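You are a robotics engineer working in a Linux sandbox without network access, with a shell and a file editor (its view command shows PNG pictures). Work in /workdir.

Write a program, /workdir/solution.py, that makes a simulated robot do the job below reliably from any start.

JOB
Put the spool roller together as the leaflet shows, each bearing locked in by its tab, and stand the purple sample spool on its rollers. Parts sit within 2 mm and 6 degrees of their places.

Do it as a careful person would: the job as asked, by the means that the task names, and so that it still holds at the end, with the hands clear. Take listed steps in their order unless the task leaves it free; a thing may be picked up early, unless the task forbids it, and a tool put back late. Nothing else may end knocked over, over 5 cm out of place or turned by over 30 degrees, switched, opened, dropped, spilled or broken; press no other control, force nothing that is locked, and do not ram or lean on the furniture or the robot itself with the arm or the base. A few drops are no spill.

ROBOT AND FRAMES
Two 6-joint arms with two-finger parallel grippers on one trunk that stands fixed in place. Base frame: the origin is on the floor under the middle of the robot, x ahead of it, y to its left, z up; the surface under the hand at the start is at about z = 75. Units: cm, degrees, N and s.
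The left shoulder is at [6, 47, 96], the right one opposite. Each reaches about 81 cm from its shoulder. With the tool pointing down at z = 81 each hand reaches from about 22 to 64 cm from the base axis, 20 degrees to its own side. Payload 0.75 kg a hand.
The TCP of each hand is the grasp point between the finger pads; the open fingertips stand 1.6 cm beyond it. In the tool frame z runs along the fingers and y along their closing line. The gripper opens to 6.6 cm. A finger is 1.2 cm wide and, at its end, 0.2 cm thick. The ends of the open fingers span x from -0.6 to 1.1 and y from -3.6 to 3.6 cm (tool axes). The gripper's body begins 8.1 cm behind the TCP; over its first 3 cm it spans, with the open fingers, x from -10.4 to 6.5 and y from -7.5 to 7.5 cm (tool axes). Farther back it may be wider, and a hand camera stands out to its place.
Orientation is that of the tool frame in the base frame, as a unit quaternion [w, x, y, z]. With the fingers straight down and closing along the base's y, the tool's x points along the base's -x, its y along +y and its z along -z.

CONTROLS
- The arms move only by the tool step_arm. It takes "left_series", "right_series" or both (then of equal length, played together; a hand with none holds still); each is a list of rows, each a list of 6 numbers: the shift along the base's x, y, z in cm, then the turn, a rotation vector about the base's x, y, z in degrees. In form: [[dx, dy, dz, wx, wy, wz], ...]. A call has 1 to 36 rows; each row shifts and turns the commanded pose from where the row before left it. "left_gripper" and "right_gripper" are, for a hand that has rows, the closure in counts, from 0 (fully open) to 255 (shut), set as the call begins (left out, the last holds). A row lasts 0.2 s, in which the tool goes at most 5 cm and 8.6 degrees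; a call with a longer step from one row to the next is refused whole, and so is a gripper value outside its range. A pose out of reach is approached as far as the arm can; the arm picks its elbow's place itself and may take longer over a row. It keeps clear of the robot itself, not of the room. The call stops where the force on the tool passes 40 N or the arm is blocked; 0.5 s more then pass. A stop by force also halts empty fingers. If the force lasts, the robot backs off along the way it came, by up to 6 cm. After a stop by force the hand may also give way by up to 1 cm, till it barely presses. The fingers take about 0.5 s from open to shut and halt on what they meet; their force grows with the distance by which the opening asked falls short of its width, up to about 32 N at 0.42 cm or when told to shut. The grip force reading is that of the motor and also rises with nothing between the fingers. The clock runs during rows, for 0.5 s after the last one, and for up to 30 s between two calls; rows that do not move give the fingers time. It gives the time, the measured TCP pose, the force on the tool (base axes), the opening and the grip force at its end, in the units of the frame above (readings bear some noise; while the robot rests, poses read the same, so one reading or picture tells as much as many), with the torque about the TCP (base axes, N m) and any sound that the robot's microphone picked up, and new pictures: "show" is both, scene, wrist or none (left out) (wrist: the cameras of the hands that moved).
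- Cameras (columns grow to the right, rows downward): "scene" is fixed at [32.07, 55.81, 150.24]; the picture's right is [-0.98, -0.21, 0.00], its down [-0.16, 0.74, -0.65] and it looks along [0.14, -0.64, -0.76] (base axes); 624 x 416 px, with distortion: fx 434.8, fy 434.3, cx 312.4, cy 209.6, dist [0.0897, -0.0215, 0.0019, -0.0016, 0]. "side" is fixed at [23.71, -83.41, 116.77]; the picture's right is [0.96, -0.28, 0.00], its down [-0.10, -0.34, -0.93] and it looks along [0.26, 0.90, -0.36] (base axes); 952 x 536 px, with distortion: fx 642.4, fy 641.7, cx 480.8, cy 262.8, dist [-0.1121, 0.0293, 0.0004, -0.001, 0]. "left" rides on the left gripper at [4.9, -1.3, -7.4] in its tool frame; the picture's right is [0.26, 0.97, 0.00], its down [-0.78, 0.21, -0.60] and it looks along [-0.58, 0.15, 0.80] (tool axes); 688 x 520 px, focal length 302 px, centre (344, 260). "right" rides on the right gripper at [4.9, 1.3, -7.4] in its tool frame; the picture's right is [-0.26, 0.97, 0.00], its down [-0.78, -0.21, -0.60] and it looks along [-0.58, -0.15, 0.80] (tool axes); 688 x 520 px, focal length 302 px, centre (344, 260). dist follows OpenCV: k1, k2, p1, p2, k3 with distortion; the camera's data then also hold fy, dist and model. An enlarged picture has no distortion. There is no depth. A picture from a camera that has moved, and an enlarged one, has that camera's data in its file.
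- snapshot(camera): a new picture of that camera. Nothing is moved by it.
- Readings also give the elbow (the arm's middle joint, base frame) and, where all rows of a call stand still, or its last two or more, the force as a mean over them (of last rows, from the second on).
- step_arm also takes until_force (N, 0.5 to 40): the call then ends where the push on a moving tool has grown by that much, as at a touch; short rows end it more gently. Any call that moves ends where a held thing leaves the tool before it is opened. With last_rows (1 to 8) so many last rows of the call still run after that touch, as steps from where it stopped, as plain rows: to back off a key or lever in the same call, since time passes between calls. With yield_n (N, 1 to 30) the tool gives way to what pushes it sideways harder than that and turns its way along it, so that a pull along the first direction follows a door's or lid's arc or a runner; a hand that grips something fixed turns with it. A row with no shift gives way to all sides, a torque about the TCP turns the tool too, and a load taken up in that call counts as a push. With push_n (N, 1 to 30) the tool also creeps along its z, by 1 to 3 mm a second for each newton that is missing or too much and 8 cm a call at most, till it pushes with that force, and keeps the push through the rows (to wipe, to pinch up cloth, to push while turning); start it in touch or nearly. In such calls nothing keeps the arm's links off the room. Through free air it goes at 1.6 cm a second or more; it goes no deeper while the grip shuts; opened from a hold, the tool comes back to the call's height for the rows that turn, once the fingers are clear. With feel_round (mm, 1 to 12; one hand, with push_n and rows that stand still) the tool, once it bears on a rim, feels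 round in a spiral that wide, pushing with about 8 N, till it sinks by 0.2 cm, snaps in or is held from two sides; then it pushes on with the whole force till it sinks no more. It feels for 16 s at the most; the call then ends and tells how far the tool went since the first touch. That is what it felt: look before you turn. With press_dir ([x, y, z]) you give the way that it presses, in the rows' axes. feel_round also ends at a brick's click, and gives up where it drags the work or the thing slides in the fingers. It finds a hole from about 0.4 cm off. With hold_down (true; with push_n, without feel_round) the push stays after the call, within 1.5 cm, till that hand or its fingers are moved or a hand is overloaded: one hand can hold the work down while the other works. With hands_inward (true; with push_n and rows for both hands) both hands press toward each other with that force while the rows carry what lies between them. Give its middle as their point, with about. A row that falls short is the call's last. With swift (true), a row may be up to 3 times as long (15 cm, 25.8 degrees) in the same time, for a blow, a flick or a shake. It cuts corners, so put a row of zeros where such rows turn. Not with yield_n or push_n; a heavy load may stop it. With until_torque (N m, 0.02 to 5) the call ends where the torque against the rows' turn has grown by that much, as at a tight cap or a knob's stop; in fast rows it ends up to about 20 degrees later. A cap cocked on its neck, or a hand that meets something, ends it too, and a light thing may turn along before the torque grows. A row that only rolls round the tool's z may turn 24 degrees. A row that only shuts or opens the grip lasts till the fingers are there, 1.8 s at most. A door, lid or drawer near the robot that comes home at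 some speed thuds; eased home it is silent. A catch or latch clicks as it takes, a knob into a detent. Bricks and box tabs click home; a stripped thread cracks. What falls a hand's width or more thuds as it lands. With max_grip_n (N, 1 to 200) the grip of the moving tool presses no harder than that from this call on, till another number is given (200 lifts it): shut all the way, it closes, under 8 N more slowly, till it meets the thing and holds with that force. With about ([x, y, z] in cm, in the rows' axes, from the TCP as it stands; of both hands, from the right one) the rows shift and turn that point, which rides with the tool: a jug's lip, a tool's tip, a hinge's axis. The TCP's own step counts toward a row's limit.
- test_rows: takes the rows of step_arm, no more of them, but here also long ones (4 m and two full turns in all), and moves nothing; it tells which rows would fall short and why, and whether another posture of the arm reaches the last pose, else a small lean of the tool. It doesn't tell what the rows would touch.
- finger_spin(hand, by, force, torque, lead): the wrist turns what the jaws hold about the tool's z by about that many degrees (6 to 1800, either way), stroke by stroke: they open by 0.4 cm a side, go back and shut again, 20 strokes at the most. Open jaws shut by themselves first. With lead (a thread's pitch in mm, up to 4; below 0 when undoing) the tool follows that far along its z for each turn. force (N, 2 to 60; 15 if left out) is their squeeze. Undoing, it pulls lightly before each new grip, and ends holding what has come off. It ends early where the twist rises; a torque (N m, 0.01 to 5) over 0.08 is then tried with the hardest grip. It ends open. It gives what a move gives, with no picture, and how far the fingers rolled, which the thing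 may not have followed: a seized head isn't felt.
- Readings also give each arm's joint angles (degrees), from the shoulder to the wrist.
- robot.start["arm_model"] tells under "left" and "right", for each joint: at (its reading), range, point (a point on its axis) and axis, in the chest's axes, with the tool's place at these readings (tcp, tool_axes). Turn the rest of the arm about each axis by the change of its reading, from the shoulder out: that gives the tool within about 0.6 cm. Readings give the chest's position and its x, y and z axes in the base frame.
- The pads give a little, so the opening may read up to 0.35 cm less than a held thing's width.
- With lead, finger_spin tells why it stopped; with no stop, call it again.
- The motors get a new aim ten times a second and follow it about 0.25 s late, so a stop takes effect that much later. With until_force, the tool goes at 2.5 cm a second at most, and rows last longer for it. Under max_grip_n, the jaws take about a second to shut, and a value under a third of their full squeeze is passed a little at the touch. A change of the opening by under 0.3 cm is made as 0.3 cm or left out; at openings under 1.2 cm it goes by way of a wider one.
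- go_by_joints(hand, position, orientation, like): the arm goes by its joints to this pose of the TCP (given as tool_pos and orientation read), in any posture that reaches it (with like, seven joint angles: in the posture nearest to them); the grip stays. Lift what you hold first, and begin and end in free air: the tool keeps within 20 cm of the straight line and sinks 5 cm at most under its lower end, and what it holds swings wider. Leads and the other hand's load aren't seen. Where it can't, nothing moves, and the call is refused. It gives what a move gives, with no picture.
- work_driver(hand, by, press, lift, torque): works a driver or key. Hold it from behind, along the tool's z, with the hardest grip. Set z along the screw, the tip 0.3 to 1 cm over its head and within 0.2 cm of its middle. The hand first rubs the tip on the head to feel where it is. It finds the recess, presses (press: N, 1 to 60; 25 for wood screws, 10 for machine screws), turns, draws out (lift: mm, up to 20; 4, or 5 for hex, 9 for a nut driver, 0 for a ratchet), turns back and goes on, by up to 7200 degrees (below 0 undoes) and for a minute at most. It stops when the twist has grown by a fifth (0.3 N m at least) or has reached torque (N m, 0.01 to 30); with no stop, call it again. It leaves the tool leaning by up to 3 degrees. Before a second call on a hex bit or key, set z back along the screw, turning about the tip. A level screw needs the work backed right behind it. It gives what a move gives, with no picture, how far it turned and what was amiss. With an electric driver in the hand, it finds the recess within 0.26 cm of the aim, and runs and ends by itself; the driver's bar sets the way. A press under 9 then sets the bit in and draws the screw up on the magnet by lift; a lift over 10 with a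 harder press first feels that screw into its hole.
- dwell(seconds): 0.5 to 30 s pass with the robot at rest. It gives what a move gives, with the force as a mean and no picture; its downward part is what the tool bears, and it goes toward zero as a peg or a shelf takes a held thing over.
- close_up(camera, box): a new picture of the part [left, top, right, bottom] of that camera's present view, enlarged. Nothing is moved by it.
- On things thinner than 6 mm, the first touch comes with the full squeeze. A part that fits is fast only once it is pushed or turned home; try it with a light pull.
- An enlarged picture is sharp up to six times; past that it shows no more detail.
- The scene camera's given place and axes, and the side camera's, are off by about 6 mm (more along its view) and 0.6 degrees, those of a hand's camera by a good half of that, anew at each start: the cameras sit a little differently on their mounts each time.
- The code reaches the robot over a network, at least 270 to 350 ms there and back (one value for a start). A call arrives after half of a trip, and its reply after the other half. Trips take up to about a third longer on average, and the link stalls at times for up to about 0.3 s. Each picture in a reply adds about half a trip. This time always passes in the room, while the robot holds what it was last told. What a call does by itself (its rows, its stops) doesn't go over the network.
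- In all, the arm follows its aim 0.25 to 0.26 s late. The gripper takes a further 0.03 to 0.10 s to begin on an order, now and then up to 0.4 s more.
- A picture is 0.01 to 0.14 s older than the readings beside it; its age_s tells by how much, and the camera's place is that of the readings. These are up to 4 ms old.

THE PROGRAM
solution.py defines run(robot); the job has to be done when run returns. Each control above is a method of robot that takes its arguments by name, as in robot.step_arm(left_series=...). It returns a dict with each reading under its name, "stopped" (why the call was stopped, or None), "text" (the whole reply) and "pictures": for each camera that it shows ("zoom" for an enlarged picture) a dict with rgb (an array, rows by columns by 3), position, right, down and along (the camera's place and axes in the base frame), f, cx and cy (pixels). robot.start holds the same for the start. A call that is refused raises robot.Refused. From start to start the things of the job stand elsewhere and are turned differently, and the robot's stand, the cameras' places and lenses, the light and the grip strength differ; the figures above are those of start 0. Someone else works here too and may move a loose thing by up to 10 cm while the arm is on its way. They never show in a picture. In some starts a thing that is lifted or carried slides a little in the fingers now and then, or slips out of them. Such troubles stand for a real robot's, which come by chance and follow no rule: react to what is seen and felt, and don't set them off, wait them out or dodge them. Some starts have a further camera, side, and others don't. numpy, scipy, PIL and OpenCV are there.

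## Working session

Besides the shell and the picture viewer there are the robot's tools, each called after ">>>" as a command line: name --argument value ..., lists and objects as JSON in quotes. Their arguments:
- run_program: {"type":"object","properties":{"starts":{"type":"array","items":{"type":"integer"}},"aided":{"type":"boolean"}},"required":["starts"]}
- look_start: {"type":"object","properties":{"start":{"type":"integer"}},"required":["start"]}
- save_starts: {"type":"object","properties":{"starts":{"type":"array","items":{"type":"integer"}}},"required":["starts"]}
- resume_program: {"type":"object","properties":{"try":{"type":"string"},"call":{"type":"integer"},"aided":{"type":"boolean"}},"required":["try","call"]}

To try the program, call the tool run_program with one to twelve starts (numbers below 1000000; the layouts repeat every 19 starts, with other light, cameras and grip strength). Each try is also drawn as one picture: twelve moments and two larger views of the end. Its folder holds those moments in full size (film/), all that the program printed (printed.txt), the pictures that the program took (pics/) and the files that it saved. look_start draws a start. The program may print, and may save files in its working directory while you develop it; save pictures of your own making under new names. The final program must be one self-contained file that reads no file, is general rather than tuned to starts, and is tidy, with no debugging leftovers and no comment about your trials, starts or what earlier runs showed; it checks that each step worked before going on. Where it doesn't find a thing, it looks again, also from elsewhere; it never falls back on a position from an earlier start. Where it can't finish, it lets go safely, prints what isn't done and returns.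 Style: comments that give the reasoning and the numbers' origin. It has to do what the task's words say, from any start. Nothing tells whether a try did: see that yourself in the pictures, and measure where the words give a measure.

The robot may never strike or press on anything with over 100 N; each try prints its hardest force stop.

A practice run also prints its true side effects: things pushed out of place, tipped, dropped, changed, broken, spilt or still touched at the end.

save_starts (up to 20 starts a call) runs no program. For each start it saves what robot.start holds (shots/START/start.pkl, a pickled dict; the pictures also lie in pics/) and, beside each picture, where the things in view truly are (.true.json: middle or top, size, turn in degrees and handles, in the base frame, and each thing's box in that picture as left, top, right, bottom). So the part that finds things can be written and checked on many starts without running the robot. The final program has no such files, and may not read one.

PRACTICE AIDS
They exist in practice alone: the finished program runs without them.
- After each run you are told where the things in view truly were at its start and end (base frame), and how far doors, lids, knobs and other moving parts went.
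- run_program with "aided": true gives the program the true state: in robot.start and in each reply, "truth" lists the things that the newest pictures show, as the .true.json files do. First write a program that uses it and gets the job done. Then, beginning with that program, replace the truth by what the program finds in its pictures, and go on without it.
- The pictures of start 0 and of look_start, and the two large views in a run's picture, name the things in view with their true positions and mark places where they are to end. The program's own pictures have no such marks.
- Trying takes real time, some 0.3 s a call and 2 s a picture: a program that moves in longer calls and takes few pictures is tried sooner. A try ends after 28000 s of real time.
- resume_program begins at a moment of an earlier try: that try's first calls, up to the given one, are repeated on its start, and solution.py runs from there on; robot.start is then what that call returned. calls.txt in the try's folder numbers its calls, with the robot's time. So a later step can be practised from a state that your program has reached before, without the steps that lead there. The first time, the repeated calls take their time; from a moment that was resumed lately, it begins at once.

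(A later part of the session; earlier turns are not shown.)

```bash
cd /workdir/dev; sed -n 1,300p src/90_job.py
```

```text
# ------------------------------------------------------------------------------------------ The job

# From the shapes: how high over its seat a part first meets the rim of what it goes into.
RIMS = {FRAME: 0.9, ROLLER: 2.9, BEARING: 0.5, TAB: 2.2, GUIDE: 0.9, SPOOL: 0.44}
# Offsets to try at a rim, round a hole or across a slot. The rims' chamfers catch a part from 1.5 mm off,
# and the errors of the part in the hand and of its place add up to 3 mm at worst.
ROUND = [(0, 0)] * 2 + [*polygon(0, 0.1, 4), (0, 0), *polygon(0, 0.18, 6), (0, 0), *polygon(0, 0.28, 8)]
ACROSS = [(0, y) for y in (0, 0.14, -0.14, 0, 0.28, -0.28, 0.14, -0.14, 0.4, -0.4)]
# Pushing fingers lean by 48 degrees: their tips then pass over the cradle, and the hand clears the bench.
PUSH_WAY = rot((-48, 0, 0)) @ -UP
# The two tool poses, in a bearing's axes, that lay the tips' edge level across its face.
PUSHES = [grasp_pose(np.array([0, 0.45, -0.11]), m * np.cross(X, PUSH_WAY), PUSH_WAY, 0) for m in (1, -1)]
# A bearing is short for its width: pushed at its middle it tips over, and then binds like a drawer.
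# So it is pushed low, and in rounds, as it comes free when the push lets up: (height, righting, force).
PUSH_ROUNDS = ((-0.3, 3, 1), (-0.45, 3, 2), (0, 0, 2), (-0.3, 0, 4))
# This far out and up, a pushing hand's camera has the whole bearing in view.
STAND_BY = (4.5, 2.8)


class Pusher:
    """One hand's shut fingertips before a bearing.

    Places are in the axes of the housing, and tell where the bearing's middle would be if it touched the tips.
    """

    def __init__(self, arm, place, base):
        self.arm, self.axis = arm, base @ place.T @ pose(at=-CRADLE_Y * Y)
        self.stance = min(PUSHES, key=lambda P: strain(arm, self.axis @ P))
        self.out, self.trim, self.spot = place.out, np.zeros(3), np.zeros(3)
        self.proud = -(inv(place.T) @ place.thing.seat)[:3, 1] * (1, 0, 1)

    def choose_spot(self, height, righting):
        """Push at that height, and toward where a canted bearing stands proud; cradle and rails set the limits."""
        self.spot = np.clip(height * UP + righting * self.proud, (-0.2, 0, -0.45), (0.2, 0, 0.5))

    def tool(self, out, up=0.0):
        return self.axis @ pose(at=self.spot + self.trim + (0, out, up)) @ self.stance

    @property
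    def tip(self):
        return (inv(self.axis) @ self.arm.tool @ inv(self.stance))[:3, 3]


def push(pushers, step, force):
    """Move both tips in by step, and press with force besides; gives their mean distance from the frames' middles."""
    play({p.arm: p.arm.pressing(p.tool(p.tip[1] - step), -force * p.axis[:3, 1]) for p in pushers})
    for p in pushers:
        # A tip that strays from its spot is steered back by about half of that.
        p.trim -= (p.tip - p.spot) * (0.6, 0, 0.5)
    return np.mean([p.tip[1] for p in pushers])


class Job(Hands):
    """Building the spool roller."""

    def __init__(self, robot):
        super().__init__(robot)
        self.foot = Place(BASE, np.eye(4), [])
        self.groups = leaflet(self.foot)
        self.places = [self.foot, *itertools.chain(*self.groups)]

    @property
    def base(self):
        return self.foot.thing

    def built(self):
        return [thing for thing in self.things if thing.seat is not None]

    def set_base(self, T):
        """Note where the base is, and with it all that is built on it."""
        for thing in self.built():
            thing.T = T @ thing.seat

    def place_base(self):
        """Stand the base between the trays with its slots pointing ahead, so that each arm has one frame's side."""
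        if self.missing([BASE]):
            self.survey()
        base, = self.all(BASE)
        (x, y), (u, v) = (tray[:2, 3] for tray in self.trays)
        # Near the robot, where leaning hands still reach it from both sides, but clear of the bench's edge.
        middle = (max(min(x, u) - 3.4, 34), (y + v) / 2 - np.clip((y + v) / 2, -1.5, 1.5), TABLE)
        # Farther out, the guide's hole has to be at the near end to be in reach.
        goals = [pose((0, 0, turn), middle) for turn in ((0, 180) if middle[0] < 42 else (0,))]

        def handy():
            steps = [apart(goal, base.T) for goal in goals]
            return any(norm(step[:3]) < 3 and abs(step[5]) < 15 for step in steps)

        if self.holder() and self.holder().held is not base and not handy():
            self.put_aside(self.holder())
        if any(arm.held is base for arm in self.arms) or not handy():
            self.put_down(self.holder() or self.fetch(BASE, goals), goals)
        if not handy():
            raise Failed('the base does not stand where both arms can work at it')
        self.foot.thing, base.seat = base, np.eye(4)

    def holder(self):
        """The arm that holds a part, if any; never do both."""
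        return next((arm for arm in self.arms if arm.held), None)

    def facing(self, thing):
        """The arm on a built-in part's side of the base, which can look into the housings there."""
        return self.left if thing.centre[1] > self.base.centre[1] else self.right

    def see_assembly(self, arm, anchors, reach=1.2, turns=(0, -4, 4)):
        """Find what is built so far, and then the anchors alone; gives whether both show."""
        # A part that may sit wrongly would draw the fit away.
        built = [place.thing for place in self.places if place.thing and not place.unchecked]
        whole = joined(FRAME if len(built) > 1 else BASE, [(t.shape, t.seat) for t in built])
        part = joined(anchors[0].kind, [(place.thing.shape, place.thing.seat) for place in anchors])
        picture = arm.picture(carry(self.base.T, part.shape.centre), part.shape.radius + reach)
        guesses = [about(self.base.centre, (0, 0, turn)) @ level(self.base.T, TABLE) for turn in turns]
        T, _, share = picture.match(whole, guesses, reach, self.blockers(arm, picture, *built), 2)
        if share < 0.6:
            return False
        self.set_base(T)
        # The base lies flat, but a frame sways in its slot.
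        start, sway = (level(T, T[2, 3]), 0.2) if part.name == 'base' else (T, 2)
        T, info, share = picture.best_fit(part, [start], [spread([0.2, 0.2, 0.2, sway, sway, 2])],
                                          self.blockers(arm, picture, *(place.thing for place in anchors)))
        if share < 0.6:
            return False
        self.set_base(fuse(level(T, TABLE), spread([1, 1, 0.08, 1, 1, 5]), T, info)[0])
        return True

    def locate(self, arm, anchors):
        """See the assembly from where the arm is, or from beside that if the load is in the way."""
        here, things = arm.tool, [place.thing for place in anchors]
        T = self.vantage(arm, here, Group([(t.shape, t.seat) for t in things]), self.base.T, 0.4, *things)
        if norm(T[:3, 3] - here[:3, 3]) > 1:
            self.travel(arm, T, alone=False)
        if self.see_assembly(arm, anchors):
            return
        # Someone may have moved it by 10 cm, so it is sought from high up. Its two ends look
        # too much alike from there, so the one that has turned less is taken for the same.
        for turn, arm in itertools.product((10, 170, 80, -70), sorted(self.arms, key=lambda arm: bool(arm.held))):
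            if self.view(arm, self.base.centre, arm.sight(self.base.centre, turn, 20), 36):
                if self.see_assembly(arm, [self.foot], 12, sorted(range(-88, 89, 8), key=abs)):
                    if len(self.built()) == 1:
                        # While nothing stands on it, it is found like any loose part, and can be put back.
                        base, self.foot.thing = self.base, None
                        base.seat = None
                        self.find_again(base)
                    raise Failed('the base did not show where it had been')
        raise Failed('the base is not to be found')

    def tool_for(self, arm, place, *by, motion=np.eye(4)):
        """The tool's pose that has the held part so far from its place, in the place's axes, after a motion."""
        return self.base.T @ place.T @ pose(at=by) @ motion @ inv(arm.hold)

    def offset(self, arm, place, motion=np.eye(4)):
        """How far the held part is from its place, in the place's axes: the converse of tool_for."""
        return (inv(self.base.T @ place.T) @ arm.tool @ arm.hold @ inv(motion))[:3, 3]

    def line_up(self, arm, place):
        """See where the place is now, and hover over it."""
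        self.locate(arm, place.anchors)
        T = self.tool_for(arm, place, 0, 0, RIMS[place.kind] + 2)
        if norm(T[:3, 3] - arm.tool[:3, 3]) > 1:
            self.travel(arm, T)

    def aim_anew(self, arm, place):
        """Lift the part, and measure it and its place once more."""
        arm.move(self.tool_for(arm, place, 0, 0, RIMS[place.kind] + 2), speed=1)
        if not self.see_hold(arm):
            raise Failed(f'the {place.kind.name} has slid')
        self.line_up(arm, place)

    def lean_on(self, arm, place, T, force):
        """Go to the tool pose T, and push on from there with a force in the place's axes."""
        play({arm: arm.pressing(T, (self.base.T @ place.T)[:3, :3] @ force, 5)})

    def peck(self, arm, place, offsets, motion=np.eye(4)):
        """Lower the part on its place, at one offset after the other, till it sinks past the rim."""
        rim, trim, doubt = RIMS[place.kind], np.zeros(2), 0
        for offset in offsets:
            if doubt >= 4:
                self.aim_anew(arm, place)
                doubt = 0
            # The joints scatter by as much as the offsets differ; trim takes out what the hand misses by.
            for _ in range(3):
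                x, y = offset - trim
                arm.move(self.tool_for(arm, place, x, y, rim + 0.8, motion=motion), speed=1, rest=1)
                arm.glide(self.tool_for(arm, place, x, y, rim + 0.15, motion=motion))
                miss = self.offset(arm, place, motion)[:2] - offset
                if norm(miss) > 0.6:
                    raise Failed(f'the {place.kind.name} is held off its place')
                trim += 0.6 * miss
                if norm(miss) < 0.15:
                    break
            arm.glide(self.tool_for(arm, place, x, y, rim - 0.55, motion=motion))
            # On the rim the part stays up, in the opening it follows: half of the way tells them apart.
            if self.offset(arm, place, motion)[2] > rim - 0.28:
                # On one end of a frame, more than this would turn it in the fingers.
                arm.press(-(3.5 if place.kind is FRAME else 5) * UP)
            sunk = rim - self.offset(arm, place, motion)[2]
            if sunk > 0.28:
                return
            # A part that has sunk only a little may have moved in the fingers.
            doubt += 4 if sunk > 0.15 else 1
        raise Failed(f'the {place.kind.name} does not go in')

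    def straight_in(self, arm, place):
        """Put the guide into its hole, or the spool between the rollers' flanges."""
        self.peck(arm, place, ROUND)
        self.seat(arm, place)

    def centre_in(self, arm, place):
        """Stand the spool on the rollers, midway between their flanges: it has nearly 3 mm of play to each side."""
        self.straight_in(arm, place)
        x, y, z = self.offset(arm, place)
        # Lifted by a third of the flanges' height, it is laid against one pair and then the other.
        stops = []
        for side in (1, -1):
            self.lean_on(arm, place, self.tool_for(arm, place, x, y + 0.5 * side, z + 0.15), 0.5 * side * Y)
            stops.append(self.offset(arm, place)[1])
        y = middle = np.mean(stops)
        for _ in range(4):
            arm.glide(self.tool_for(arm, place, x, y, z + 0.15))
            arm.glide(self.tool_for(arm, place, x, y, z - 0.1))
            miss = self.offset(arm, place)[1] - middle
            if abs(miss) < 0.06:
                break
            y -= 0.6 * miss
        if self.offset(arm, place)[2] > z + 0.2:
            raise Failed('the spool stands on a flange')

    def end_in(self, arm, place):
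        """Put a frame in: one end dips into the slot and is laid against the slot's end; then the other follows.

        That leaves only the way across the slot to be found by trying.
        """
        def motion(side, x, tilt):
            """The first end so far beyond its place, and the other one raised."""
            return pose(at=x * side * X) @ about((5.2 * side, 0, 0), (0, tilt * side, 0))

        def tool(side, y, x, tilt):
            return self.tool_for(arm, place, 0, y, RIMS[FRAME] - 0.55, motion=motion(side, x, tilt))

        # Tilted by 5 degrees, the second end stays 9 mm higher and so over the rim.
        side = min((1, -1), key=lambda side: strain(arm, tool(side, 0, -0.5, 5)))
        self.peck(arm, place, ACROSS, motion(side, -0.5, 5))
        y = self.offset(arm, place)[1]
        # 1 N holds it to the slot's end, and is too little to push the base along.
        for x, tilt, down in ((-0.1, 5, 0), (0.1, 4, 0), (0.1, 1.5, 0.5), (0.05, 0, 1.5)):
            self.lean_on(arm, place, tool(side, y, x, tilt), (side, 0, -down))
        self.seat(arm, place)

    def tilt_in(self, arm, place):
        """Put a roller in: one flange goes first and is laid against its frame, which leaves room for the other.

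        The flanges have 1.7 mm of play between the frames; tilted by 12 degrees, the second is still over the top.
        """
        def tool(side, up, tilt, y):
            """The first flange so high over its seat, and so far toward the middle."""
            return self.tool_for(arm, place, 0, y * side, up, motion=about((0, -3 * side, 0), (tilt * side, 0, 0)))

        side = min((1, -1), key=lambda side: strain(arm, tool(side, 2.1, 12, 0)))
        arm.move(tool(side, 3.3, 12, 0.15))
        arm.settle(tool(side, 3.3, 12, 0.15), carry(arm.hold, (0, -3 * side, -1.3)))
        for step in ((2.1, 12, 0.15), (2.05, 12, -0.2), (1.9, 0, -0.15), (1.0, 0, -0.05)):
            arm.glide(tool(side, *step))
        # A flange that stands on a frame keeps the roller 2.9 cm up.
        if self.offset(arm, place)[2] > 2.3:
            raise Failed('the roller does not go in')
        self.seat(arm, place)

    def cradle(self, arm, place):
        """Set the bearing on its cradle, as far in as the rails let the fingers.

        It goes in just above the cradle and then straight down: dragged, it would turn in the fingers.
        """
        tips = np.vstack([finger_sections(side)[0] for side in (-1, 1)])
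        inmost = CRADLE_Y + carry(inv(arm.hold), tips)[:, 1].min()
        # The tips keep 1.3 mm off the rails; more than 1 mm out, the bearing would topple off the cradle's end.
        wanted = np.array([0, np.clip(RAILS_Y + 0.13 - inmost, 0.02, 0.1)])
        arm.move(self.tool_for(arm, place, 0, 0.6, 2.2), rest=1)
        arm.move(self.tool_for(arm, place, 0, 0.5, 0.8), speed=0.8)
        x, y = wanted
        # Each try corrects half of the last one's miss, and is a little easier to satisfy.
        for slack in (0.07, 0.09, 0.11, 0.13, 0.15):
            arm.glide(self.tool_for(arm, place, x, y, 0.45))
            arm.settle(self.tool_for(arm, place, x, y, 0.45))
            self.lean_on(arm, place, self.tool_for(arm, place, x, y, 0), -0.5 * UP)
            *miss, z = self.offset(arm, place) - (*wanted, 0)
            if z > 0.1:
                self.lean_on(arm, place, self.tool_for(arm, place, x, y, 0), -1.2 * UP)
                *miss, z = self.offset(arm, place) - (*wanted, 0)
            if abs(miss[0]) < 0.3 and -0.2 < miss[1] < slack and z < 2 * slack:
                return
            x, y = np.clip((x, y) - 0.5 * np.array(miss), wanted - 0.2, wanted + 0.2)
        raise Failed('the bearing does not lie in its cradle')

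    def corner_in(self, arm, place):
        """Put a tab in: one corner dips in first and finds the frame's face and its post; then the other follows.

        The channel is only 0.5 mm wider and 0.6 mm thicker than the blade, less than the joints scatter.
        """
        def tool(side, x, y, dip, tilt, swing=0.0):
            """The first corner so far toward its post, out and under the rim; the other one raised and swung out."""
```

```bash
cd /workdir/dev; sed -n 300,600p src/90_job.py
```

```text
            """The first corner so far toward its post, out and under the rim; the other one raised and swung out."""
            turn = np.array([0, tilt, -swing]) * side
            return self.tool_for(arm, place, x * side, y, RIMS[TAB] - dip, motion=about((1.5 * side, 0, 0), turn))

        def corner():
            """Where that corner has got to, in the same terms; z is negative under the rim."""
            tab = inv(self.base.T @ place.T) @ arm.tool @ arm.hold
            return carry(tab, (1.5 * side, 0, 0)) * (side, 1, 1) - (1.5, 0, RIMS[TAB])

        # Tilted by 18 degrees, the second corner stays 9 mm higher and so over the rails.
        side = min((1, -1), key=lambda side: strain(arm, tool(side, 0, 0, 0, 18)))
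        # How far the tab hangs out of the fingers shows by a touch on top of the frame.
        arm.move(tool(side, -0.4, -TAB_Y, -0.9, 18), speed=1.5)
        arm.settle(tool(side, -0.4, -TAB_Y, -0.9, 18))
        arm.glide(tool(side, -0.4, -TAB_Y, 0.35, 18))
        arm.hold = inv(arm.tool) @ shifted(arm.tool @ arm.hold, -np.clip(corner()[2], -0.2, 0.6) * UP)
        # The corner goes down in the open between the lips, where a miss of 3 mm does no harm.
        arm.glide(tool(side, -0.4, -TAB_Y, -0.6, 18), tool(side, -0.75, 0.45, -0.6, 18), speed=0.6)
        arm.settle(tool(side, -0.75, 0.45, -0.6, 18), carry(arm.hold, (1.5 * side, 0, 0)))
        arm.glide(tool(side, -0.75, 0.45, 0.55, 18), speed=0.35)
        # The frame sways in its slot, by up to 4 mm at the top, before it stops the blade.
        face = 0.3
        for count in range(6):
            self.lean_on(arm, place, tool(side, -0.75, face - 0.18, 0.55, 18), -0.4 * Y)
            before, face = face, corner()[1]
            # Friction in the joints can feel like the face, so a stop well short of it has to be repeated.
            if face > before - 0.08 and (face < 0.1 or count > 1):
                break
        if not -0.75 < face < 0.35 or corner()[2] > -0.25:
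            raise Failed('the tab does not find the face of the frame')
        # 1 N holds the blade to its post; twice that would push the base along.
        hug = np.array([0.9 * side, -0.4, 0])
        self.lean_on(arm, place, tool(side, -0.15, face, 0.55, 18), hug)
        # The second corner clears its post from a tilt of 10 degrees on, if swung from 1 degree in to 2 out.
        for swing in (0.7, 3, -1.5, 5):
            for x, dip, tilt in ((-0.08, 0.42, 10), (-0.03, 0.42, 5), (-0.03, 0.85, 3.5)):
                self.lean_on(arm, place, tool(side, x, face, dip, tilt, swing), hug)
            if corner()[2] < -0.42:
                break
        else:
            raise Failed('the tab does not go in')
        self.lean_on(arm, place, tool(side, 0, face + 0.05, 1.1, 0, swing / 2), -UP)
        if corner()[2] > -0.75:
            # It stands on the bearing, 5 mm under the rim: lift it, and go down along the rails' lips instead.
            for dip, down in ((0.3, 0), (1.1, 1)):
                self.lean_on(arm, place, tool(side, 0, face + 0.3, dip, 0), (0, 0.6, -down))
        # Outside the lips the blade would be 6 mm from the face.
        if corner()[1] > face + 0.5:
            raise Failed('the tab is not between its rails')
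        self.seat(arm, place)

    def seat(self, arm, place):
        """Go down to the seat in steps too short to build up much force, and rock the part if it binds."""
        x, y, top = self.offset(arm, place)
        for z in np.linspace(top, -0.2, 1 + math.ceil(abs(top + 0.2) / 0.8))[1:]:
            arm.glide(self.tool_for(arm, place, x, y, z), speed=0.35)
            if self.offset(arm, place)[2] > z + 0.45:
                break
        # 1.5 N sideways frees the part and is too little to shift the base, which the 6 N hold down.
        for x, y in ((0, 0), (1, 0), (-1, 0), (0, 1), (0, -1), (0, 0)):
            if self.offset(arm, place)[2] < 0.15:
                return
            arm.press(self.base.T[:3, :3] @ (1.5 * x, 1.5 * y, -6))
        # Less than this may be a slide in the fingers. Drawn out again, a part that is home could
        # wedge and take the whole assembly along; so it is let go, and the picture decides.
        if self.offset(arm, place)[2] > 0.8:
            raise Failed(f'the {place.kind.name} does not go down')

    def build_in(self, group):
        """Put one more part of this group at its place."""
        free, kind = [place for place in group if not place.thing], group[0].kind
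        goals = [self.base.T @ place.T for place in free]
        arm = self.holder() or self.fetch(kind, goals)
        place, thing = free[self.bring(arm, goals, RIMS[kind] + 2)], arm.held
        self.line_up(arm, place)
        ways_in = {FRAME: self.end_in, ROLLER: self.tilt_in, BEARING: self.cradle, TAB: self.corner_in,
                   GUIDE: self.straight_in, SPOOL: self.centre_in}
        ways_in[kind](arm, place)
        self.let_go(arm)
        place.thing, thing.seat = thing, place.T
        self.inspect(arm, place)

    def sits(self, arm, place):
        """Whether a picture shows the part at its place, or None if it shows too little of it.

        A bearing may be anywhere along its cradle, and canted. The spool has play between the
        rollers' flanges, but leans only where it stands on one of them.
        """
        thing, kind, T0 = place.thing, place.kind, self.base.T @ place.T
        picture = arm.picture(thing.centre, thing.shape.radius + 1.1)
        others = self.blockers(arm, picture, thing)
        # With the four deviations allowed below, any other part may be 3 mm or 8 degrees off. The slots
        # leave it less than that, and a part that has not gone in is off by 5 mm or more.
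        starts, slide, cant = [np.eye(4)], 0.08, 2
        if kind is BEARING:
            ways = [(y, 0, 0) for y in np.arange(BEARING_Y, 1.9, 0.27)] + [(0.5, *turn) for turn in polygon(0, 13, 8)]
            starts, slide, cant = [pose((x, 0, z), (y - CRADLE_Y) * Y) for y, x, z in ways], 2, 20
        elif kind is FRAME:
            # With one end left on the rim, its other end would still fit.
            starts += [about((5.2 * side, 0, 0), (0, 5.5 * side, 0)) for side in (1, -1)]
        elif kind is SPOOL:
            starts, slide, cant = [pose(at=y * Y) for y in (-0.2, 0, 0.2)], 0.15, 0.6
        fit = picture.best_fit(kind, [T0 @ T for T in starts], [spread([0.05, 0.1, 0.05, 3, 3, 3], T0)], others)

        def believed(view):
            # In the shade an empty housing is as red as a seal, and has a round edge too.
            return (picture.shows(kind, fit[0], fit[2], others, view)
                    and (kind is not BEARING or picture.steely(fit[0], others)))

        if kind is BEARING and not believed(0):
            # On the cradle it may also lean against the rails, or on the stub.
            slumped = [T0 @ pose((x, 0, z)) for x in (-20, 10, 25, 40) for z in (-25, 0, 25)]
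            fit = max(fit, picture.match(kind, slumped, 0.8, others), key=lambda fit: picture.merit(kind, fit, others))
        T, misfit = fuse(T0, spread([0.08, slide, 0.08, cant, cant, cant], T0), *fit[:2])
        if misfit > 4 or not believed(0.3):
            return None if picture.in_view(kind.shape, fit[0], others) < 0.36 else False
        if kind is BEARING:
            thing.seat = inv(self.base.T) @ T
            self.set_base(self.base.T)
        return True

    def inspect(self, arm, place):
        """Check that a part sits at its place, from other sides too if need be; else note where it is."""
        thing, place.unchecked, doubts = place.thing, True, 0
        # First from where the hand is, if that shows enough; then from outside the part's own frame.
        for turn in (None, -40, 10, -80):
            if turn is None:
                view, hiding = View(arm.tool @ arm.mount), arm.fingers() + self.bodies(thing)
                if norm(view.camera[:3, 3] - thing.centre) > 30 or view.in_view(thing.shape, thing.T, hiding) < 0.25:
                    continue
            else:
                arm = self.facing(thing)
                if not self.view(arm, thing.centre, arm.sight(thing.centre, turn, 38), 14 + 2 * thing.shape.radius):
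                    continue
            self.locate(arm, place.anchors)
            verdict = self.sits(arm, place)
            if verdict:
                doubts = 0
                break
            doubts += verdict is False
        place.unchecked = False
        if doubts:
            place.thing, thing.seat = None, None
            if not self.look(arm, thing, 1.5):
                self.find_again(thing)
            raise Failed(f'the {thing.kind.name} does not sit right')

    def stand_by(self, pushers):
        """Bring each hand before the bearing on its side; the nearer one first, as it is in the other's way."""
        for p in sorted(pushers, key=lambda p: norm((p.arm.tool[:3, 3] - self.base.centre)[:2])):
            self.travel(p.arm, p.tool(*STAND_BY), alone=False)

    def push_home(self, pair):
        """Push two facing bearings in with both hands at once, so that the base stays where it is."""
        pair, pushers = sorted(pair, key=lambda place: -place.thing.centre[1]), []
        self.stand_by([Pusher(arm, place, self.base.T) for arm, place in zip(self.arms, pair)])
        for arm, place in zip(self.arms, pair):
            self.inspect(arm, place)
            pushers.append(Pusher(arm, place, self.base.T))
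        self.stand_by(pushers)
        for p in pushers:
            p.choose_spot(*PUSH_ROUNDS[0][:2])
            p.arm.move(p.tool(p.out + 1.6, 1.0), gap=0, rest=3)
            p.arm.move(p.tool(p.out + 0.6), speed=1)
            p.arm.settle(p.tool(p.out + 0.6))
        for height, righting, force in PUSH_ROUNDS:
            least, idle = math.inf, 0
            for p in pushers:
                p.choose_spot(height, righting)
            # Steps of 3 mm along the cradle and of 1.4 mm in the pocket, till two in a row gain nothing.
            while idle < 2:
                out = push(pushers, 0.3 if 1.2 < least < math.inf else 0.14, force if idle else 0.3)
                least, idle = min(least, out), idle + 1 if out > least - 0.04 else 0
            push(pushers, -0.3, 0)
            if least < BEARING_Y - 0.03:
                break
        for p in pushers:
            p.arm.glide(p.tool(max(1.5, p.tip[1] + 0.5), 0.4), speed=0.5)
            p.arm.move(p.tool(*STAND_BY))
            p.arm.grip(OPEN)
        # The push squeezes the frames too, which may shift the other pair.
        self.inspect_bearings()
        if not all(place.home for place in pair):
            raise Failed('a bearing does not go home')

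    def inspect_bearings(self):
        """Measure how far in each bearing is that has been set."""
        for place in self.places:
            if place.kind is BEARING and place.thing:
                self.inspect(self.facing(place.thing), place)

    def get_ready(self):
        """Calibrate the arms and find all parts."""
        for arm in self.arms:
            arm.take_aim()
        for arm in self.arms:
            self.park(arm)
            arm.find_skew()
        self.calibrate()
        self.survey()

    def next_step(self):
        """The first thing in the leaflet's order that is not done, as a function, or None."""
        if not self.trays:
            return self.get_ready
        if not self.base:
            return self.place_base
        for place in self.places:
            if place.unchecked:
                return functools.partial(self.inspect, self.facing(place.thing), place)
        for group in self.groups:
            if not all(place.thing for place in group):
                return functools.partial(self.build_in, group)
            if not all(place.home for place in group):
                return functools.partial(self.push_home, group)
        return None

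    def recover(self, failures):
        """Draw back from where a step failed, and see to a part that is lost or won't go in.

        After every third failure in a row, a held part is laid down, to be taken afresh. A tab is
        after each: it may have turned in the fingers, which the camera can't tell.
        """
        for arm in self.arms:
            thing, T = arm.held, arm.tool
            if thing and arm.gap < arm.grasp.width / 2:
                arm.put_off()
                thing.T = thing.kind.settled(thing.T, self.floor(thing.centre, thing.kind))
                arm.move(shifted(T, 3 * UP), speed=1)
                self.find_again(thing)
            elif T[2, 3] < TABLE + 9 or clearance(arm.body(T, arm.gap), self.bodies()) < 1:
                arm.move(shifted(T, 3 * UP) if thing else back_off(T, 4), speed=1)
        kind = self.holder() and self.holder().held.kind
        if kind is TAB or (kind and failures % 3 == 0):
            self.put_aside(self.holder())
            if kind is TAB and failures:
                # A bearing that has crept out would bar the tab's way.
                self.inspect_bearings()

    def work(self):
        """Do step after step; one that fails is taken up again from what is seen then.

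        It gives up after ten failures in a row, which is three fresh grasps, or after thirty in all.
        """
        in_a_row = 0
        for _ in range(30):
            try:
                if in_a_row:
                    self.recover(in_a_row)
                while step := self.next_step():
                    step()
                    in_a_row = 0
                return
            except Exception as trouble:
                print('Trying again:', trouble)
                in_a_row += 1
                if in_a_row > 9:
                    return

    def leave(self):
        """Lay down what a hand still holds, and take both hands out of the way."""
        for _ in range(3):
            try:
                if self.next_step():
                    self.recover(0)
                for arm in sorted(self.arms, key=lambda arm: abs(arm.tool[1, 3])):
                    self.park(arm)
                return
            except Exception as trouble:
                print('While drawing back:', trouble)

    def undone(self):
        """How many parts of each name are not at their places."""
        return collections.Counter(place.kind.name for place in self.places
                                   if not place.thing or place.unchecked or not place.home)


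def run(robot):
    job = Job(robot)
    job.work()
    job.leave()
    if job.undone():
        print('Not in place:', ', '.join(f'{count} x {name}' for name, count in job.undone().items()))
    else:
        print('The spool roller is put together, and the spool stands on its rollers.')
```

```bash
cd /workdir/runs/051_start213; ls | head -5; ls | wc -l; wc log.txt printed.txt; grep -n -i "trying\|chaos\|drop" printed.txt log.txt | head -40; cat ../../dev/fn.sh; cat ../../dev/chaos.py
```

```text
calls.txt
cp_0.pkl
cp_101.pkl
cp_1040.pkl
cp_1152.pkl
367
  809 11377 64068 log.txt
    0     0     0 printed.txt
  809 11377 64068 total
log.txt:99:CHAOS drop 171 right frame 4 8 [ 45.43 -18.09  80.51]
log.txt:101:Trying again: chaos: the held thing left the tool
log.txt:224:CHAOS drop 383 left bearing 1 8 [41.54  9.77 79.37]
log.txt:226:Trying again: chaos: the held thing left the tool
log.txt:352:CHAOS drop 597 right tab 16 19 [ 42.83 -14.75  83.04]
log.txt:354:Trying again: chaos: the held thing left the tool
log.txt:431:Trying again: the tab does not go down
log.txt:579:Trying again: a bearing is not to be found
log.txt:647:Trying again: not to be found: bearing
log.txt:717:Trying again: not to be found: bearing
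log.txt:793:Trying again: not to be found: bearing
sh_ () 
{ 
    awk -v a="== CP $2 " -v b="== CP $3 " 'index($0,b)==1{exit} index($0,a)==1{f=1} f' $1/log.txt | sed 's/  */ /g; s/\[ /[/g' | cut -c1-175
}
CH=dict(done=set(),p={BASE:.3,FRAME:.55,ROLLER:.5,BEARING:.2,TAB:.2,GUIDE:.6,SPOOL:.9})
_follow=Arm.follow
def _cf(arm,path,speed=2.5,*a,**k):
    if arm.held and speed==3.0 and arm.held not in CH['done'] and 'rng' in CH:
        CH['done'].add(arm.held); rng=CH['rng']
        if rng.random()<CH['p'][arm.held.kind]:
            n=1+int(len(path)*rng.random()**0.8); _follow(arm,path[:n],speed,*a,**k)
            print('CHAOS drop',arm.robot.n,arm.name,arm.held.kind.name,n,len(path),carry(arm.tool@arm.hold,arm.held.shape.centre))
            arm.grip(min(OPEN,arm.grasp.gap+.4)); arm.grip(0); raise Stopped('chaos: the held thing left the tool')
    return _follow(arm,path,speed,*a,**k)
Arm.follow=_cf
def _abort(b,n): pass
_rec=Job.recover
def _r(b,n):
    NF[0]=min(NF[0],0)
    if b.robot.t>3900 or n>4: raise KeyboardInterrupt('dev abort')
    return _rec(b,n)
Job.recover=_r
wrap(Hands,'shove',lambda b,r,t: print('  shoved',t.centre,'up',t.T[2,:3]),lambda b,t: print(' SHOVE',b.robot.n,t.kind.name,t.centre,'up',t.T[2,:3]))
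wrap(Bench,'find_again',lambda b,r,t: print('  FOUND',t.kind.name,t.centre,'up',t.T[2,:3],'yaw %.0f'%heading(t.T)))
def run(robot):
    CH['rng']=np.random.default_rng(int(abs(sum(robot.start['left_tool_pos'])*100+sum(robot.start['right_tool_pos'])*7000)))
    b=Job(Proxy(robot))
    finish(b,b.work)
```

```bash
cd /workdir/dev; cat src/40_vision.py
```

```text
# ----------------------------------------------------------------------------------------- Pictures
# Thresholds on colours and on the quality of a fit lie between the values that pictures of the
# parts give and those of their surroundings.

# What a fit may change after a search, whose steps are 12 degrees: all, or only what a floor leaves free.
LOOSE = spread([0.5, 0.5, 0.4, 6, 6, 6])
RESTING = spread([0.5, 0.5, 0.1, 0.1, 0.1, 6])
# The hues of frames, guide, tabs and spool in degrees, wide enough for the cameras' colour casts.
ORANGE, GREEN, BLUE, PURPLE = (4, 32), (100, 155), (205, 247), (247, 305)
# The share of a model's edge points that a true fit lays on edges; a chance fit stays under 0.6.
SURE = 0.7


def camera_pose(raw):
    return pose(rotvec(np.array([raw['right'], raw['down'], raw['along']], float).T), raw['position'])


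class View:
    """What a hand camera sees from a pose; f and centre are those of the picture, in pixels."""

    def __init__(self, camera, f=FOCAL, centre=VIEW / 2):
        self.camera, self.f, self.centre = camera, f, centre

    def project(self, points):
        p = carry(inv(self.camera), points)
        return p[..., :2] / np.maximum(p[..., 2:], 0.1) * self.f + self.centre

    def rays(self, pixels):
        flat = (np.asarray(pixels) - self.centre) / self.f
        return np.concatenate([flat, np.ones(flat.shape[:-1] + (1,))], -1) @ self.camera[:3, :3].T

    def on_level(self, pixels, z):
        """Where the rays of these pixels meet that height."""
        rays = self.rays(pixels)
        return self.camera[:3, 3] + rays * (z - self.camera[2, 3]) / np.minimum(rays[..., 2:], -1e-3)

    def sighted(self, kind, point, floor, rests):
        """A part's poses on a floor, at every 12 degrees of heading, with its middle on the sight line to point."""
        poses = stood_at((0, 0, floor), rests, 12)
        middles = [carry(T, kind.shape.centre) for T in poses]
        return [shifted(T, self.on_level(self.project(point), at[2]) - at) for T, at in zip(poses, middles)]

    def scale(self, point):
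        """Pixels a centimetre at that place."""
        return self.f / max(1.0, (point - self.camera[:3, 3]) @ self.camera[:3, 2])

    def hidden(self, points, others):
        """Which points lie behind one of the others, a list of (shape, pose)."""
        hidden = np.zeros(len(points), bool)
        for shape, T in others:
            back = inv(T)
            hidden |= shape.hides(carry(back, self.camera[:3, 3]), carry(back, points))
        return hidden

    def outline(self, shape, T, others=(), most=2000):
        """The edge points in view, their pixels and the edges' normals in the picture."""
        points, tangents, outward = (a[::1 + len(a) // most] for a in shape.edges(carry(inv(T), self.camera[:3, 3])))
        # An edge is tested for hiding 0.3 mm outside the body, so that it does not hide itself.
        outside, ahead, points = (carry(T, p) for p in (points + 0.03 * outward, points + 1e-3 * tangents, points))
        pixels = self.project(points)
        along = self.project(ahead) - pixels
        # An edge that points at the camera has no direction to speak of.
        seen = np.linalg.norm(along, axis=1) > 0.25e-3 * self.scale(carry(T, shape.centre))
        seen &= (pixels > 3).all(1) & (pixels < VIEW - 4).all(1)
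        seen[seen] = ~self.hidden(outside[seen], [(shape, T), *others])
        return points[seen], pixels[seen], unit(along[seen])[:, ::-1] * [-1, 1]

    def in_view(self, shape, T, others):
        """The share of the shape's outline that is in the picture and not hidden by others."""
        points, _, outward = shape.edges(carry(inv(T), self.camera[:3, 3]))
        points = carry(T, (points + 0.03 * outward)[::3])
        points = points[~self.hidden(points, [(shape, T)])]
        pixels = self.project(points)
        share = np.mean((pixels > 3).all(1) & (pixels < VIEW - 4).all(1) & ~self.hidden(points, others))
        # Seen edge on, a bearing is a mirror between two lines; its face shows well from 25 degrees on.
        return share * min(1.0, self.facing(shape, T) / 0.42)

    def facing(self, shape, T):
        """The sine of the angle under which the shape's face is seen; 1 if it shows well from all sides."""
        return 1.0 if shape.face is None else abs(T[:3, :3] @ shape.face @ unit(T[:3, 3] - self.camera[:3, 3]))


class Picture(View):
    """A hand camera's picture, with the camera's true pose and the fingers in front of it."""

    def __init__(self, raw, camera, fingers):
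        super().__init__(camera, raw['f'], np.array([raw['cx'], raw['cy']]))
        self.rgb, self.fingers = raw['rgb'], fingers
        # The root evens out the contrast of edges on dark and on bright things.
        self.image = np.sqrt(self.rgb.astype(np.float32) + 4)

    def steps(self, pixels, normals, reach, kind):
        """Places and strengths of the colour steps along each normal, within reach pixels."""
        offsets = np.arange(-reach, reach + 1.0)
        lines = pixels[:, None] + offsets[:, None] * normals[:, None] - 0.5
        # Three lines side by side average out the grain, which is left with slopes under 0.07.
        along = (normals[:, ::-1] * [1, -1])[:, None]
        profile = sum(cv2.remap(self.image, (lines + k * along).astype(np.float32), None, cv2.INTER_LINEAR,
                                borderMode=cv2.BORDER_REPLICATE) for k in (-1.7, 0, 1.7)) / 3
        slope = np.linalg.norm(gaussian_filter1d(profile, 1.0, axis=1, order=1, mode='nearest'), axis=2)
        left, middle, right = slope[:, :-2], slope[:, 1:-1], slope[:, 2:]
        # A parabola through three slopes gives a step's place to a fraction of a pixel.
        exact = 0.5 * (left - right) / np.minimum(left - 2 * middle + right, -1e-6)
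        peak = (middle > left) & (middle >= right) & (middle > 0.07)
        strengths = np.minimum(middle, 0.8) * peak
        if kind and kind.colour in (GREEN, BLUE):
            # Where a small part's colour ends, it is the part's edge and not one behind it.
            inside = cv2.remap(self.colour(kind), lines.astype(np.float32), None, cv2.INTER_LINEAR)
            inside = np.pad(inside, ((0, 0), (2, 2)), 'edge')
            strengths *= 1 + 1.5 * np.abs(inside[:, 6:] - inside[:, :-6])
        return offsets[1:-1] + np.clip(exact, -0.5, 0.5), strengths

    def fit(self, shape, T, cov, others=(), reach=10.0, kind=None):
        """Lay the shape's edges on the picture's, with T and cov as what is known beforehand.

        Gives the pose, what the picture tells of it (an information matrix) and the share of
        the edge points that lie on an edge.
        """
        known, prior = T, np.linalg.inv(cov)
        info, share = np.zeros((6, 6)), 0.0
        # Each point takes the strongest step within a width that shrinks to the blur of an edge.
        for width in np.geomspace(reach, 1.2, 2 + round(2.5 * math.log(reach))):
            points, pixels, normals = self.outline(shape, T, others)
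            if len(points) < 12:
                return T, np.zeros((6, 6)), 0.0
            # J: how far a nudge of the shape moves each point along its normal, in pixels.
            p = carry(inv(self.camera), points)
            pull = np.c_[normals, -(normals * p[:, :2]).sum(1) / p[:, 2]] * self.f / p[:, 2:]
            pull = pull @ self.camera[:3, :3].T
            J = np.c_[pull, np.cross(points - T[:3, 3], pull) * RAD]
            places, strengths = self.steps(pixels, normals, int(2.5 * width) + 3, kind)
            off, step, rows = apart(T, known), np.zeros(6), np.arange(len(J))
            for _ in range(5):
                weights = strengths * np.exp(-0.5 * ((places - (J @ step)[:, None]) / width) ** 2)
                best = weights.argmax(1)
                weight, place = weights[rows, best] / width ** 2, places[rows, best]
                info = J.T @ (J * weight[:, None])
                step = np.linalg.solve(info + prior, J.T @ (weight * place) - prior @ off)
            T = nudge(T, step)
            share = np.mean((np.abs(place - J @ step) < 1.5) & (strengths[rows, best] > 0.1))
        return T, info, share

    @functools.lru_cache(8)
    def maps(self, kind, shrink):
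        """How well the picture shows an edge in each of eight directions, and the kind's colour."""
        small = cv2.resize(self.image, None, fx=shrink, fy=shrink, interpolation=cv2.INTER_AREA)
        dx, dy = (cv2.Sobel(small, cv2.CV_32F, a, 1 - a) / 8 for a in (1, 0))
        maps = []
        for turn in np.arange(8) * np.pi / 8:
            across = np.linalg.norm(dx * math.cos(turn) + dy * math.sin(turn), axis=2)
            along = np.linalg.norm(dx * math.sin(turn) - dy * math.cos(turn), axis=2)
            edge = np.clip((across - 1.2 * along) / 0.35, 0, 1)
            # Widened, as the poses searched are coarse; less the local mean, so that clutter scores nothing.
            maps.append(cv2.blur(cv2.dilate(edge, np.ones((3, 3))), (3, 3)) - 0.5 * cv2.blur(edge, (15, 15)))
        maps.append(cv2.resize(self.colour(kind), small.shape[1::-1], interpolation=cv2.INTER_AREA))
        return np.array(maps, np.float32)

    @functools.lru_cache(8)
    def colour(self, kind):
        """Where the picture has the colour of this kind of part, from 0 to 1."""
        smooth = cv2.blur(self.rgb, (3, 3))
        hue, saturation, value = cv2.split(cv2.cvtColor(smooth, cv2.COLOR_RGB2HSV_FULL).astype(np.float32))
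        # Most of a picture is bench or tray, so its 85th percentile of brightness stands for the light.
        if kind.colour == 'black':
            return np.float32(value < 0.55 * np.percentile(value, 85))
        if kind.colour == 'white':
            # The bench and the trays are yellowish, whatever the camera's colour cast.
            blue, bright = (smooth[..., 2] + 12.0) / (smooth[..., 1] + 12.0), value > 0.5 * np.percentile(value, 85)
            return np.float32(np.clip((blue - np.median(blue[bright])) / 0.05, 0, 1) * bright * (saturation < 90))
        if kind.colour == 'red':
            # A seal is so dark in the shade that only a lead of red over equal green and blue is left.
            red, green, blue = cv2.split(smooth.astype(np.float32))
            return np.clip((red - green - 1.5 * np.abs(green - blue) - 1) / (0.35 * red + 4), 0, 1)
        low, high = kind.colour
        hued = ((hue * 360 / 256 - low) % 360 < high - low) & (value > 20)
        if kind.colour == ORANGE:
            # The floor of the room is orange too, but paler; a frame is that pale only in bright glare.
            return np.float32(hued * np.clip((saturation - 150 + 0.7 * np.maximum(value - 175, 0)) / 40, 0, 1))
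        # Glare pales a face, so a bright one needs less saturation.
        return np.float32(hued & (saturation > 110 - 0.25 * value))

    def spots(self, kind, T, others=()):
        """The pixels at which a part at T must show its colour; a face seen under 12 degrees shows none."""
        points = carry(T, kind.spots if self.facing(kind.shape, T) > 0.2 else kind.spots[:0])
        pixels = self.project(points[~self.hidden(points, [*others] + [(kind.shape, T)] * kind.painted)])
        return pixels[((pixels > 0) & (pixels < VIEW - 1)).all(1)]

    def coloured(self, kind, T, others=(), unseen=0.0):
        """The share of those spots that have the colour, or unseen if they are hidden."""
        x, y = self.spots(kind, T, others).astype(int).T
        return self.colour(kind)[y, x].mean() if len(x) > 2 else unseen

    def spill(self, kind, T, others):
        """How much of a band 1.5 mm outside the part's silhouette has its colour too."""
        _, pixels, normals = self.outline(kind.shape, T, others, 300)
        width = max(3.0, 0.15 * self.scale(carry(T, kind.shape.centre)))
        band = np.vstack([pixels + width * normals, pixels - width * normals])
        band = band[((band > 0) & (band < VIEW - 1)).all(1)]
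        alike = [(kind.shape, T), *self.fingers] + [body for body in others if body[0] is kind.shape]
        x, y = band[~self.hidden(self.camera[:3, 3] + 99 * self.rays(band), alike)].astype(int).T
        return self.colour(kind)[y, x].sum() / (len(x) + 1)

    def steely(self, T, others):
        """Whether a bearing at T shows both steel rings: in green they are five times as bright as the seal."""
        face = 0.37 * np.sign(T[:3, 1] @ (self.camera[:3, 3] - T[:3, 3]))
        points = np.vstack([carry(T, lift('y', polygon(0, radius, 32), face)) for radius in (0.5, 0.76, 1.01)])
        x, y = np.clip(self.project(points), 0, VIEW - 1).astype(int).T
        inner, seal, outer = cv2.blur(self.rgb, (3, 3))[y, x, 1].reshape(3, -1) + 8.0
        seen = ~self.hidden(points, others).reshape(3, -1).any(0)
        return seen.any() and np.median((np.minimum(inner, outer) / seal)[seen]) > 2

    def right_way_round(self, T, others):
        """Above 0 if a base at T has its ends right, below 0 if swapped, and 0 if the picture shows neither.

        Only the square hole tells them apart: it is at most a quarter as bright as the top beside it.
        """
        points = np.array([(HOLE_X + x, y, BASE_TOP) for y in (-0.25, 0.25, -1.1, 1.1) for x in (-0.25, 0, 0.25)])
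        votes = 0
        for side, flip in zip((1, -1), FLIPS):
            spots = carry(T @ flip, points)
            pixels = self.project(spots)
            if ((pixels > 0) & (pixels < VIEW - 1)).all() and not self.hidden(spots, others).any():
                x, y = pixels.astype(int).T
                hole, top = np.median(self.rgb[y, x].mean(1).reshape(2, -1), axis=1) + 4
                votes += side * (int(hole < 0.5 * top) - int(hole > 0.75 * top))
        return votes

    def merit(self, kind, fit, others):
        """How good a fit is: edges alone can't tell a face of a part from the whole of it."""
        T, _, share = fit
        return share + 0.3 * self.coloured(kind, T, others) - 0.5 * self.spill(kind, T, others)

    def search(self, kind, poses, reach, others=()):
        """These poses with scores, each shifted by up to reach cm to where edges and colour agree."""
        shape = kind.shape
        scale = self.scale(carry(poses[0], shape.centre))
        # Scales come in steps of a quarter, so that the maps of one serve several searches.
        shrink = min(1.0, 1.25 ** round(math.log(kind.detail / scale, 1.25)))
        maps = self.maps(kind, shrink)
        r = math.ceil(reach * scale * shrink)
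        limit = np.array(maps.shape[:0:-1]) - 1
        windows = np.lib.stride_tricks.sliding_window_view(np.pad(maps, ((0, 0), (r, r), (r, r))),
                                                           (2 * r + 1, 2 * r + 1), axis=(1, 2))
        found = []
        for T in poses:
            _, pixels, normals = self.outline(shape, T, others, 250)
            spots = self.spots(kind, T, others)
            if len(pixels) < 25:
                continue
            ways = np.round(np.arctan2(normals[:, 1], normals[:, 0]) / (np.pi / 8)).astype(int) % 8
            (x, y), (u, v) = (np.clip(p * shrink, 0, limit).astype(int).T for p in (pixels, spots))
            score = windows[ways, y, x].sum(0) / (len(x) + 8) + 0.5 * windows[8, v, u].sum(0) / (len(u) + 1)
            shift = (np.array(np.unravel_index(score.argmax(), score.shape)[::-1]) - r) / shrink
            middle = carry(T, shape.centre)
            found.append((score.max(), shifted(T, self.on_level(self.project(middle) + shift, middle[2]) - middle)))
        return sorted(found, key=lambda f: -f[0])

    def candidates(self, kind):
        """The pixels at which such a part is likely: where its colour gathers."""
        height = TRAY_FLOOR + kind.height / 2
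        scale = self.scale(self.on_level(self.centre, height))
        amount = cv2.GaussianBlur(self.colour(kind), (0, 0), min(25.0, 0.25 * kind.shape.radius * scale))
        pixels = []
        # The strongest first, and each blanks out a part's size round it; seals compete with many reddish specks.
        for _ in range(120):
            y, x = np.unravel_index(amount.argmax(), amount.shape)
            if amount[y, x] < kind.least_colour:
                break
            pixels.append(np.array([x, y]))
            size = kind.shape.radius * self.scale(self.on_level(pixels[-1], height))
            cv2.circle(amount, (int(x), int(y)), max(3, int(0.9 * size)), 0, -1)
        return pixels

    def best_fit(self, kind, starts, covs, others):
        """The best fit from several poses under each of covs; the first of those has the benefit of the doubt."""
        shape, fits = kind.shape, []
        for T, (rank, cov) in itertools.product(starts, enumerate(covs)):
            fit = self.fit(shape, T, cov, others, np.clip(0.3 * self.scale(carry(T, shape.centre)), 4, 14), kind)
            fits.append((self.merit(kind, fit, others) - 0.05 * rank, fit))
        T, info, share = max(fits, key=lambda f: f[0])[1]
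        # The model is good to 0.1 mm at best, and the size of a thing tells its distance only to 1 %.
        sight = np.r_[carry(T, shape.centre) - self.camera[:3, 3], 0, 0, 0]
        return T, blurred(info, spread([0.01] * 3 + [0.1] * 3) + np.outer(sight, sight) * 0.01 ** 2), share

    def match(self, kind, poses, reach, others, tries=4):
        """Search round these poses and fit the best few."""
        found = [T for _, T in self.search(kind, poses, reach, self.fingers)[:tries]]
        fit = self.best_fit(kind, found + poses[:1], (RESTING, LOOSE), others)
        if kind is not BEARING:
            return fit
        # A bearing may lean on something, and its seal looks the same if it tilts as far the other way.
        T, sight = fit[0], unit(fit[0][:3, 3] - self.camera[:3, 3])
        face = carry(T, -0.35 * np.sign(T[:3, 1] @ sight) * Y)
        other = self.best_fit(kind, [about(face, 180 * sight) @ T], [LOOSE], others)
        return other if self.merit(kind, other, others) > self.merit(kind, fit, others) + 0.05 else fit

    def shows(self, kind, T, share, others, view):
        """Whether a fit is to be believed: by its edges, its colour and how much of the part is in view."""
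        # Seen along its axis the spool shows no purple, but no chance fit of so large a thing is that good.
        coloured, spill = self.coloured(kind, T, others, kind is SPOOL and share > 0.85), self.spill(kind, T, others)
        # Steel and the guide's glossy ring mirror what is round them and so lack some edges;
        # a colour that ends just at the outline makes up for that.
        clean = (kind in (BEARING, GUIDE) and coloured > 0.9
                 and (spill < 0.05 or (kind is BEARING and self.steely(T, others))))
        # Tabs and guide are so plain that a wrong pose can fit inside them; their colour then spills over.
        return (share >= SURE - 0.08 * clean and self.in_view(kind.shape, T, others) >= view
                and coloured >= (0.25 if kind.painted else 0.45) and (kind.colour not in (GREEN, BLUE) or spill < 0.2))
```

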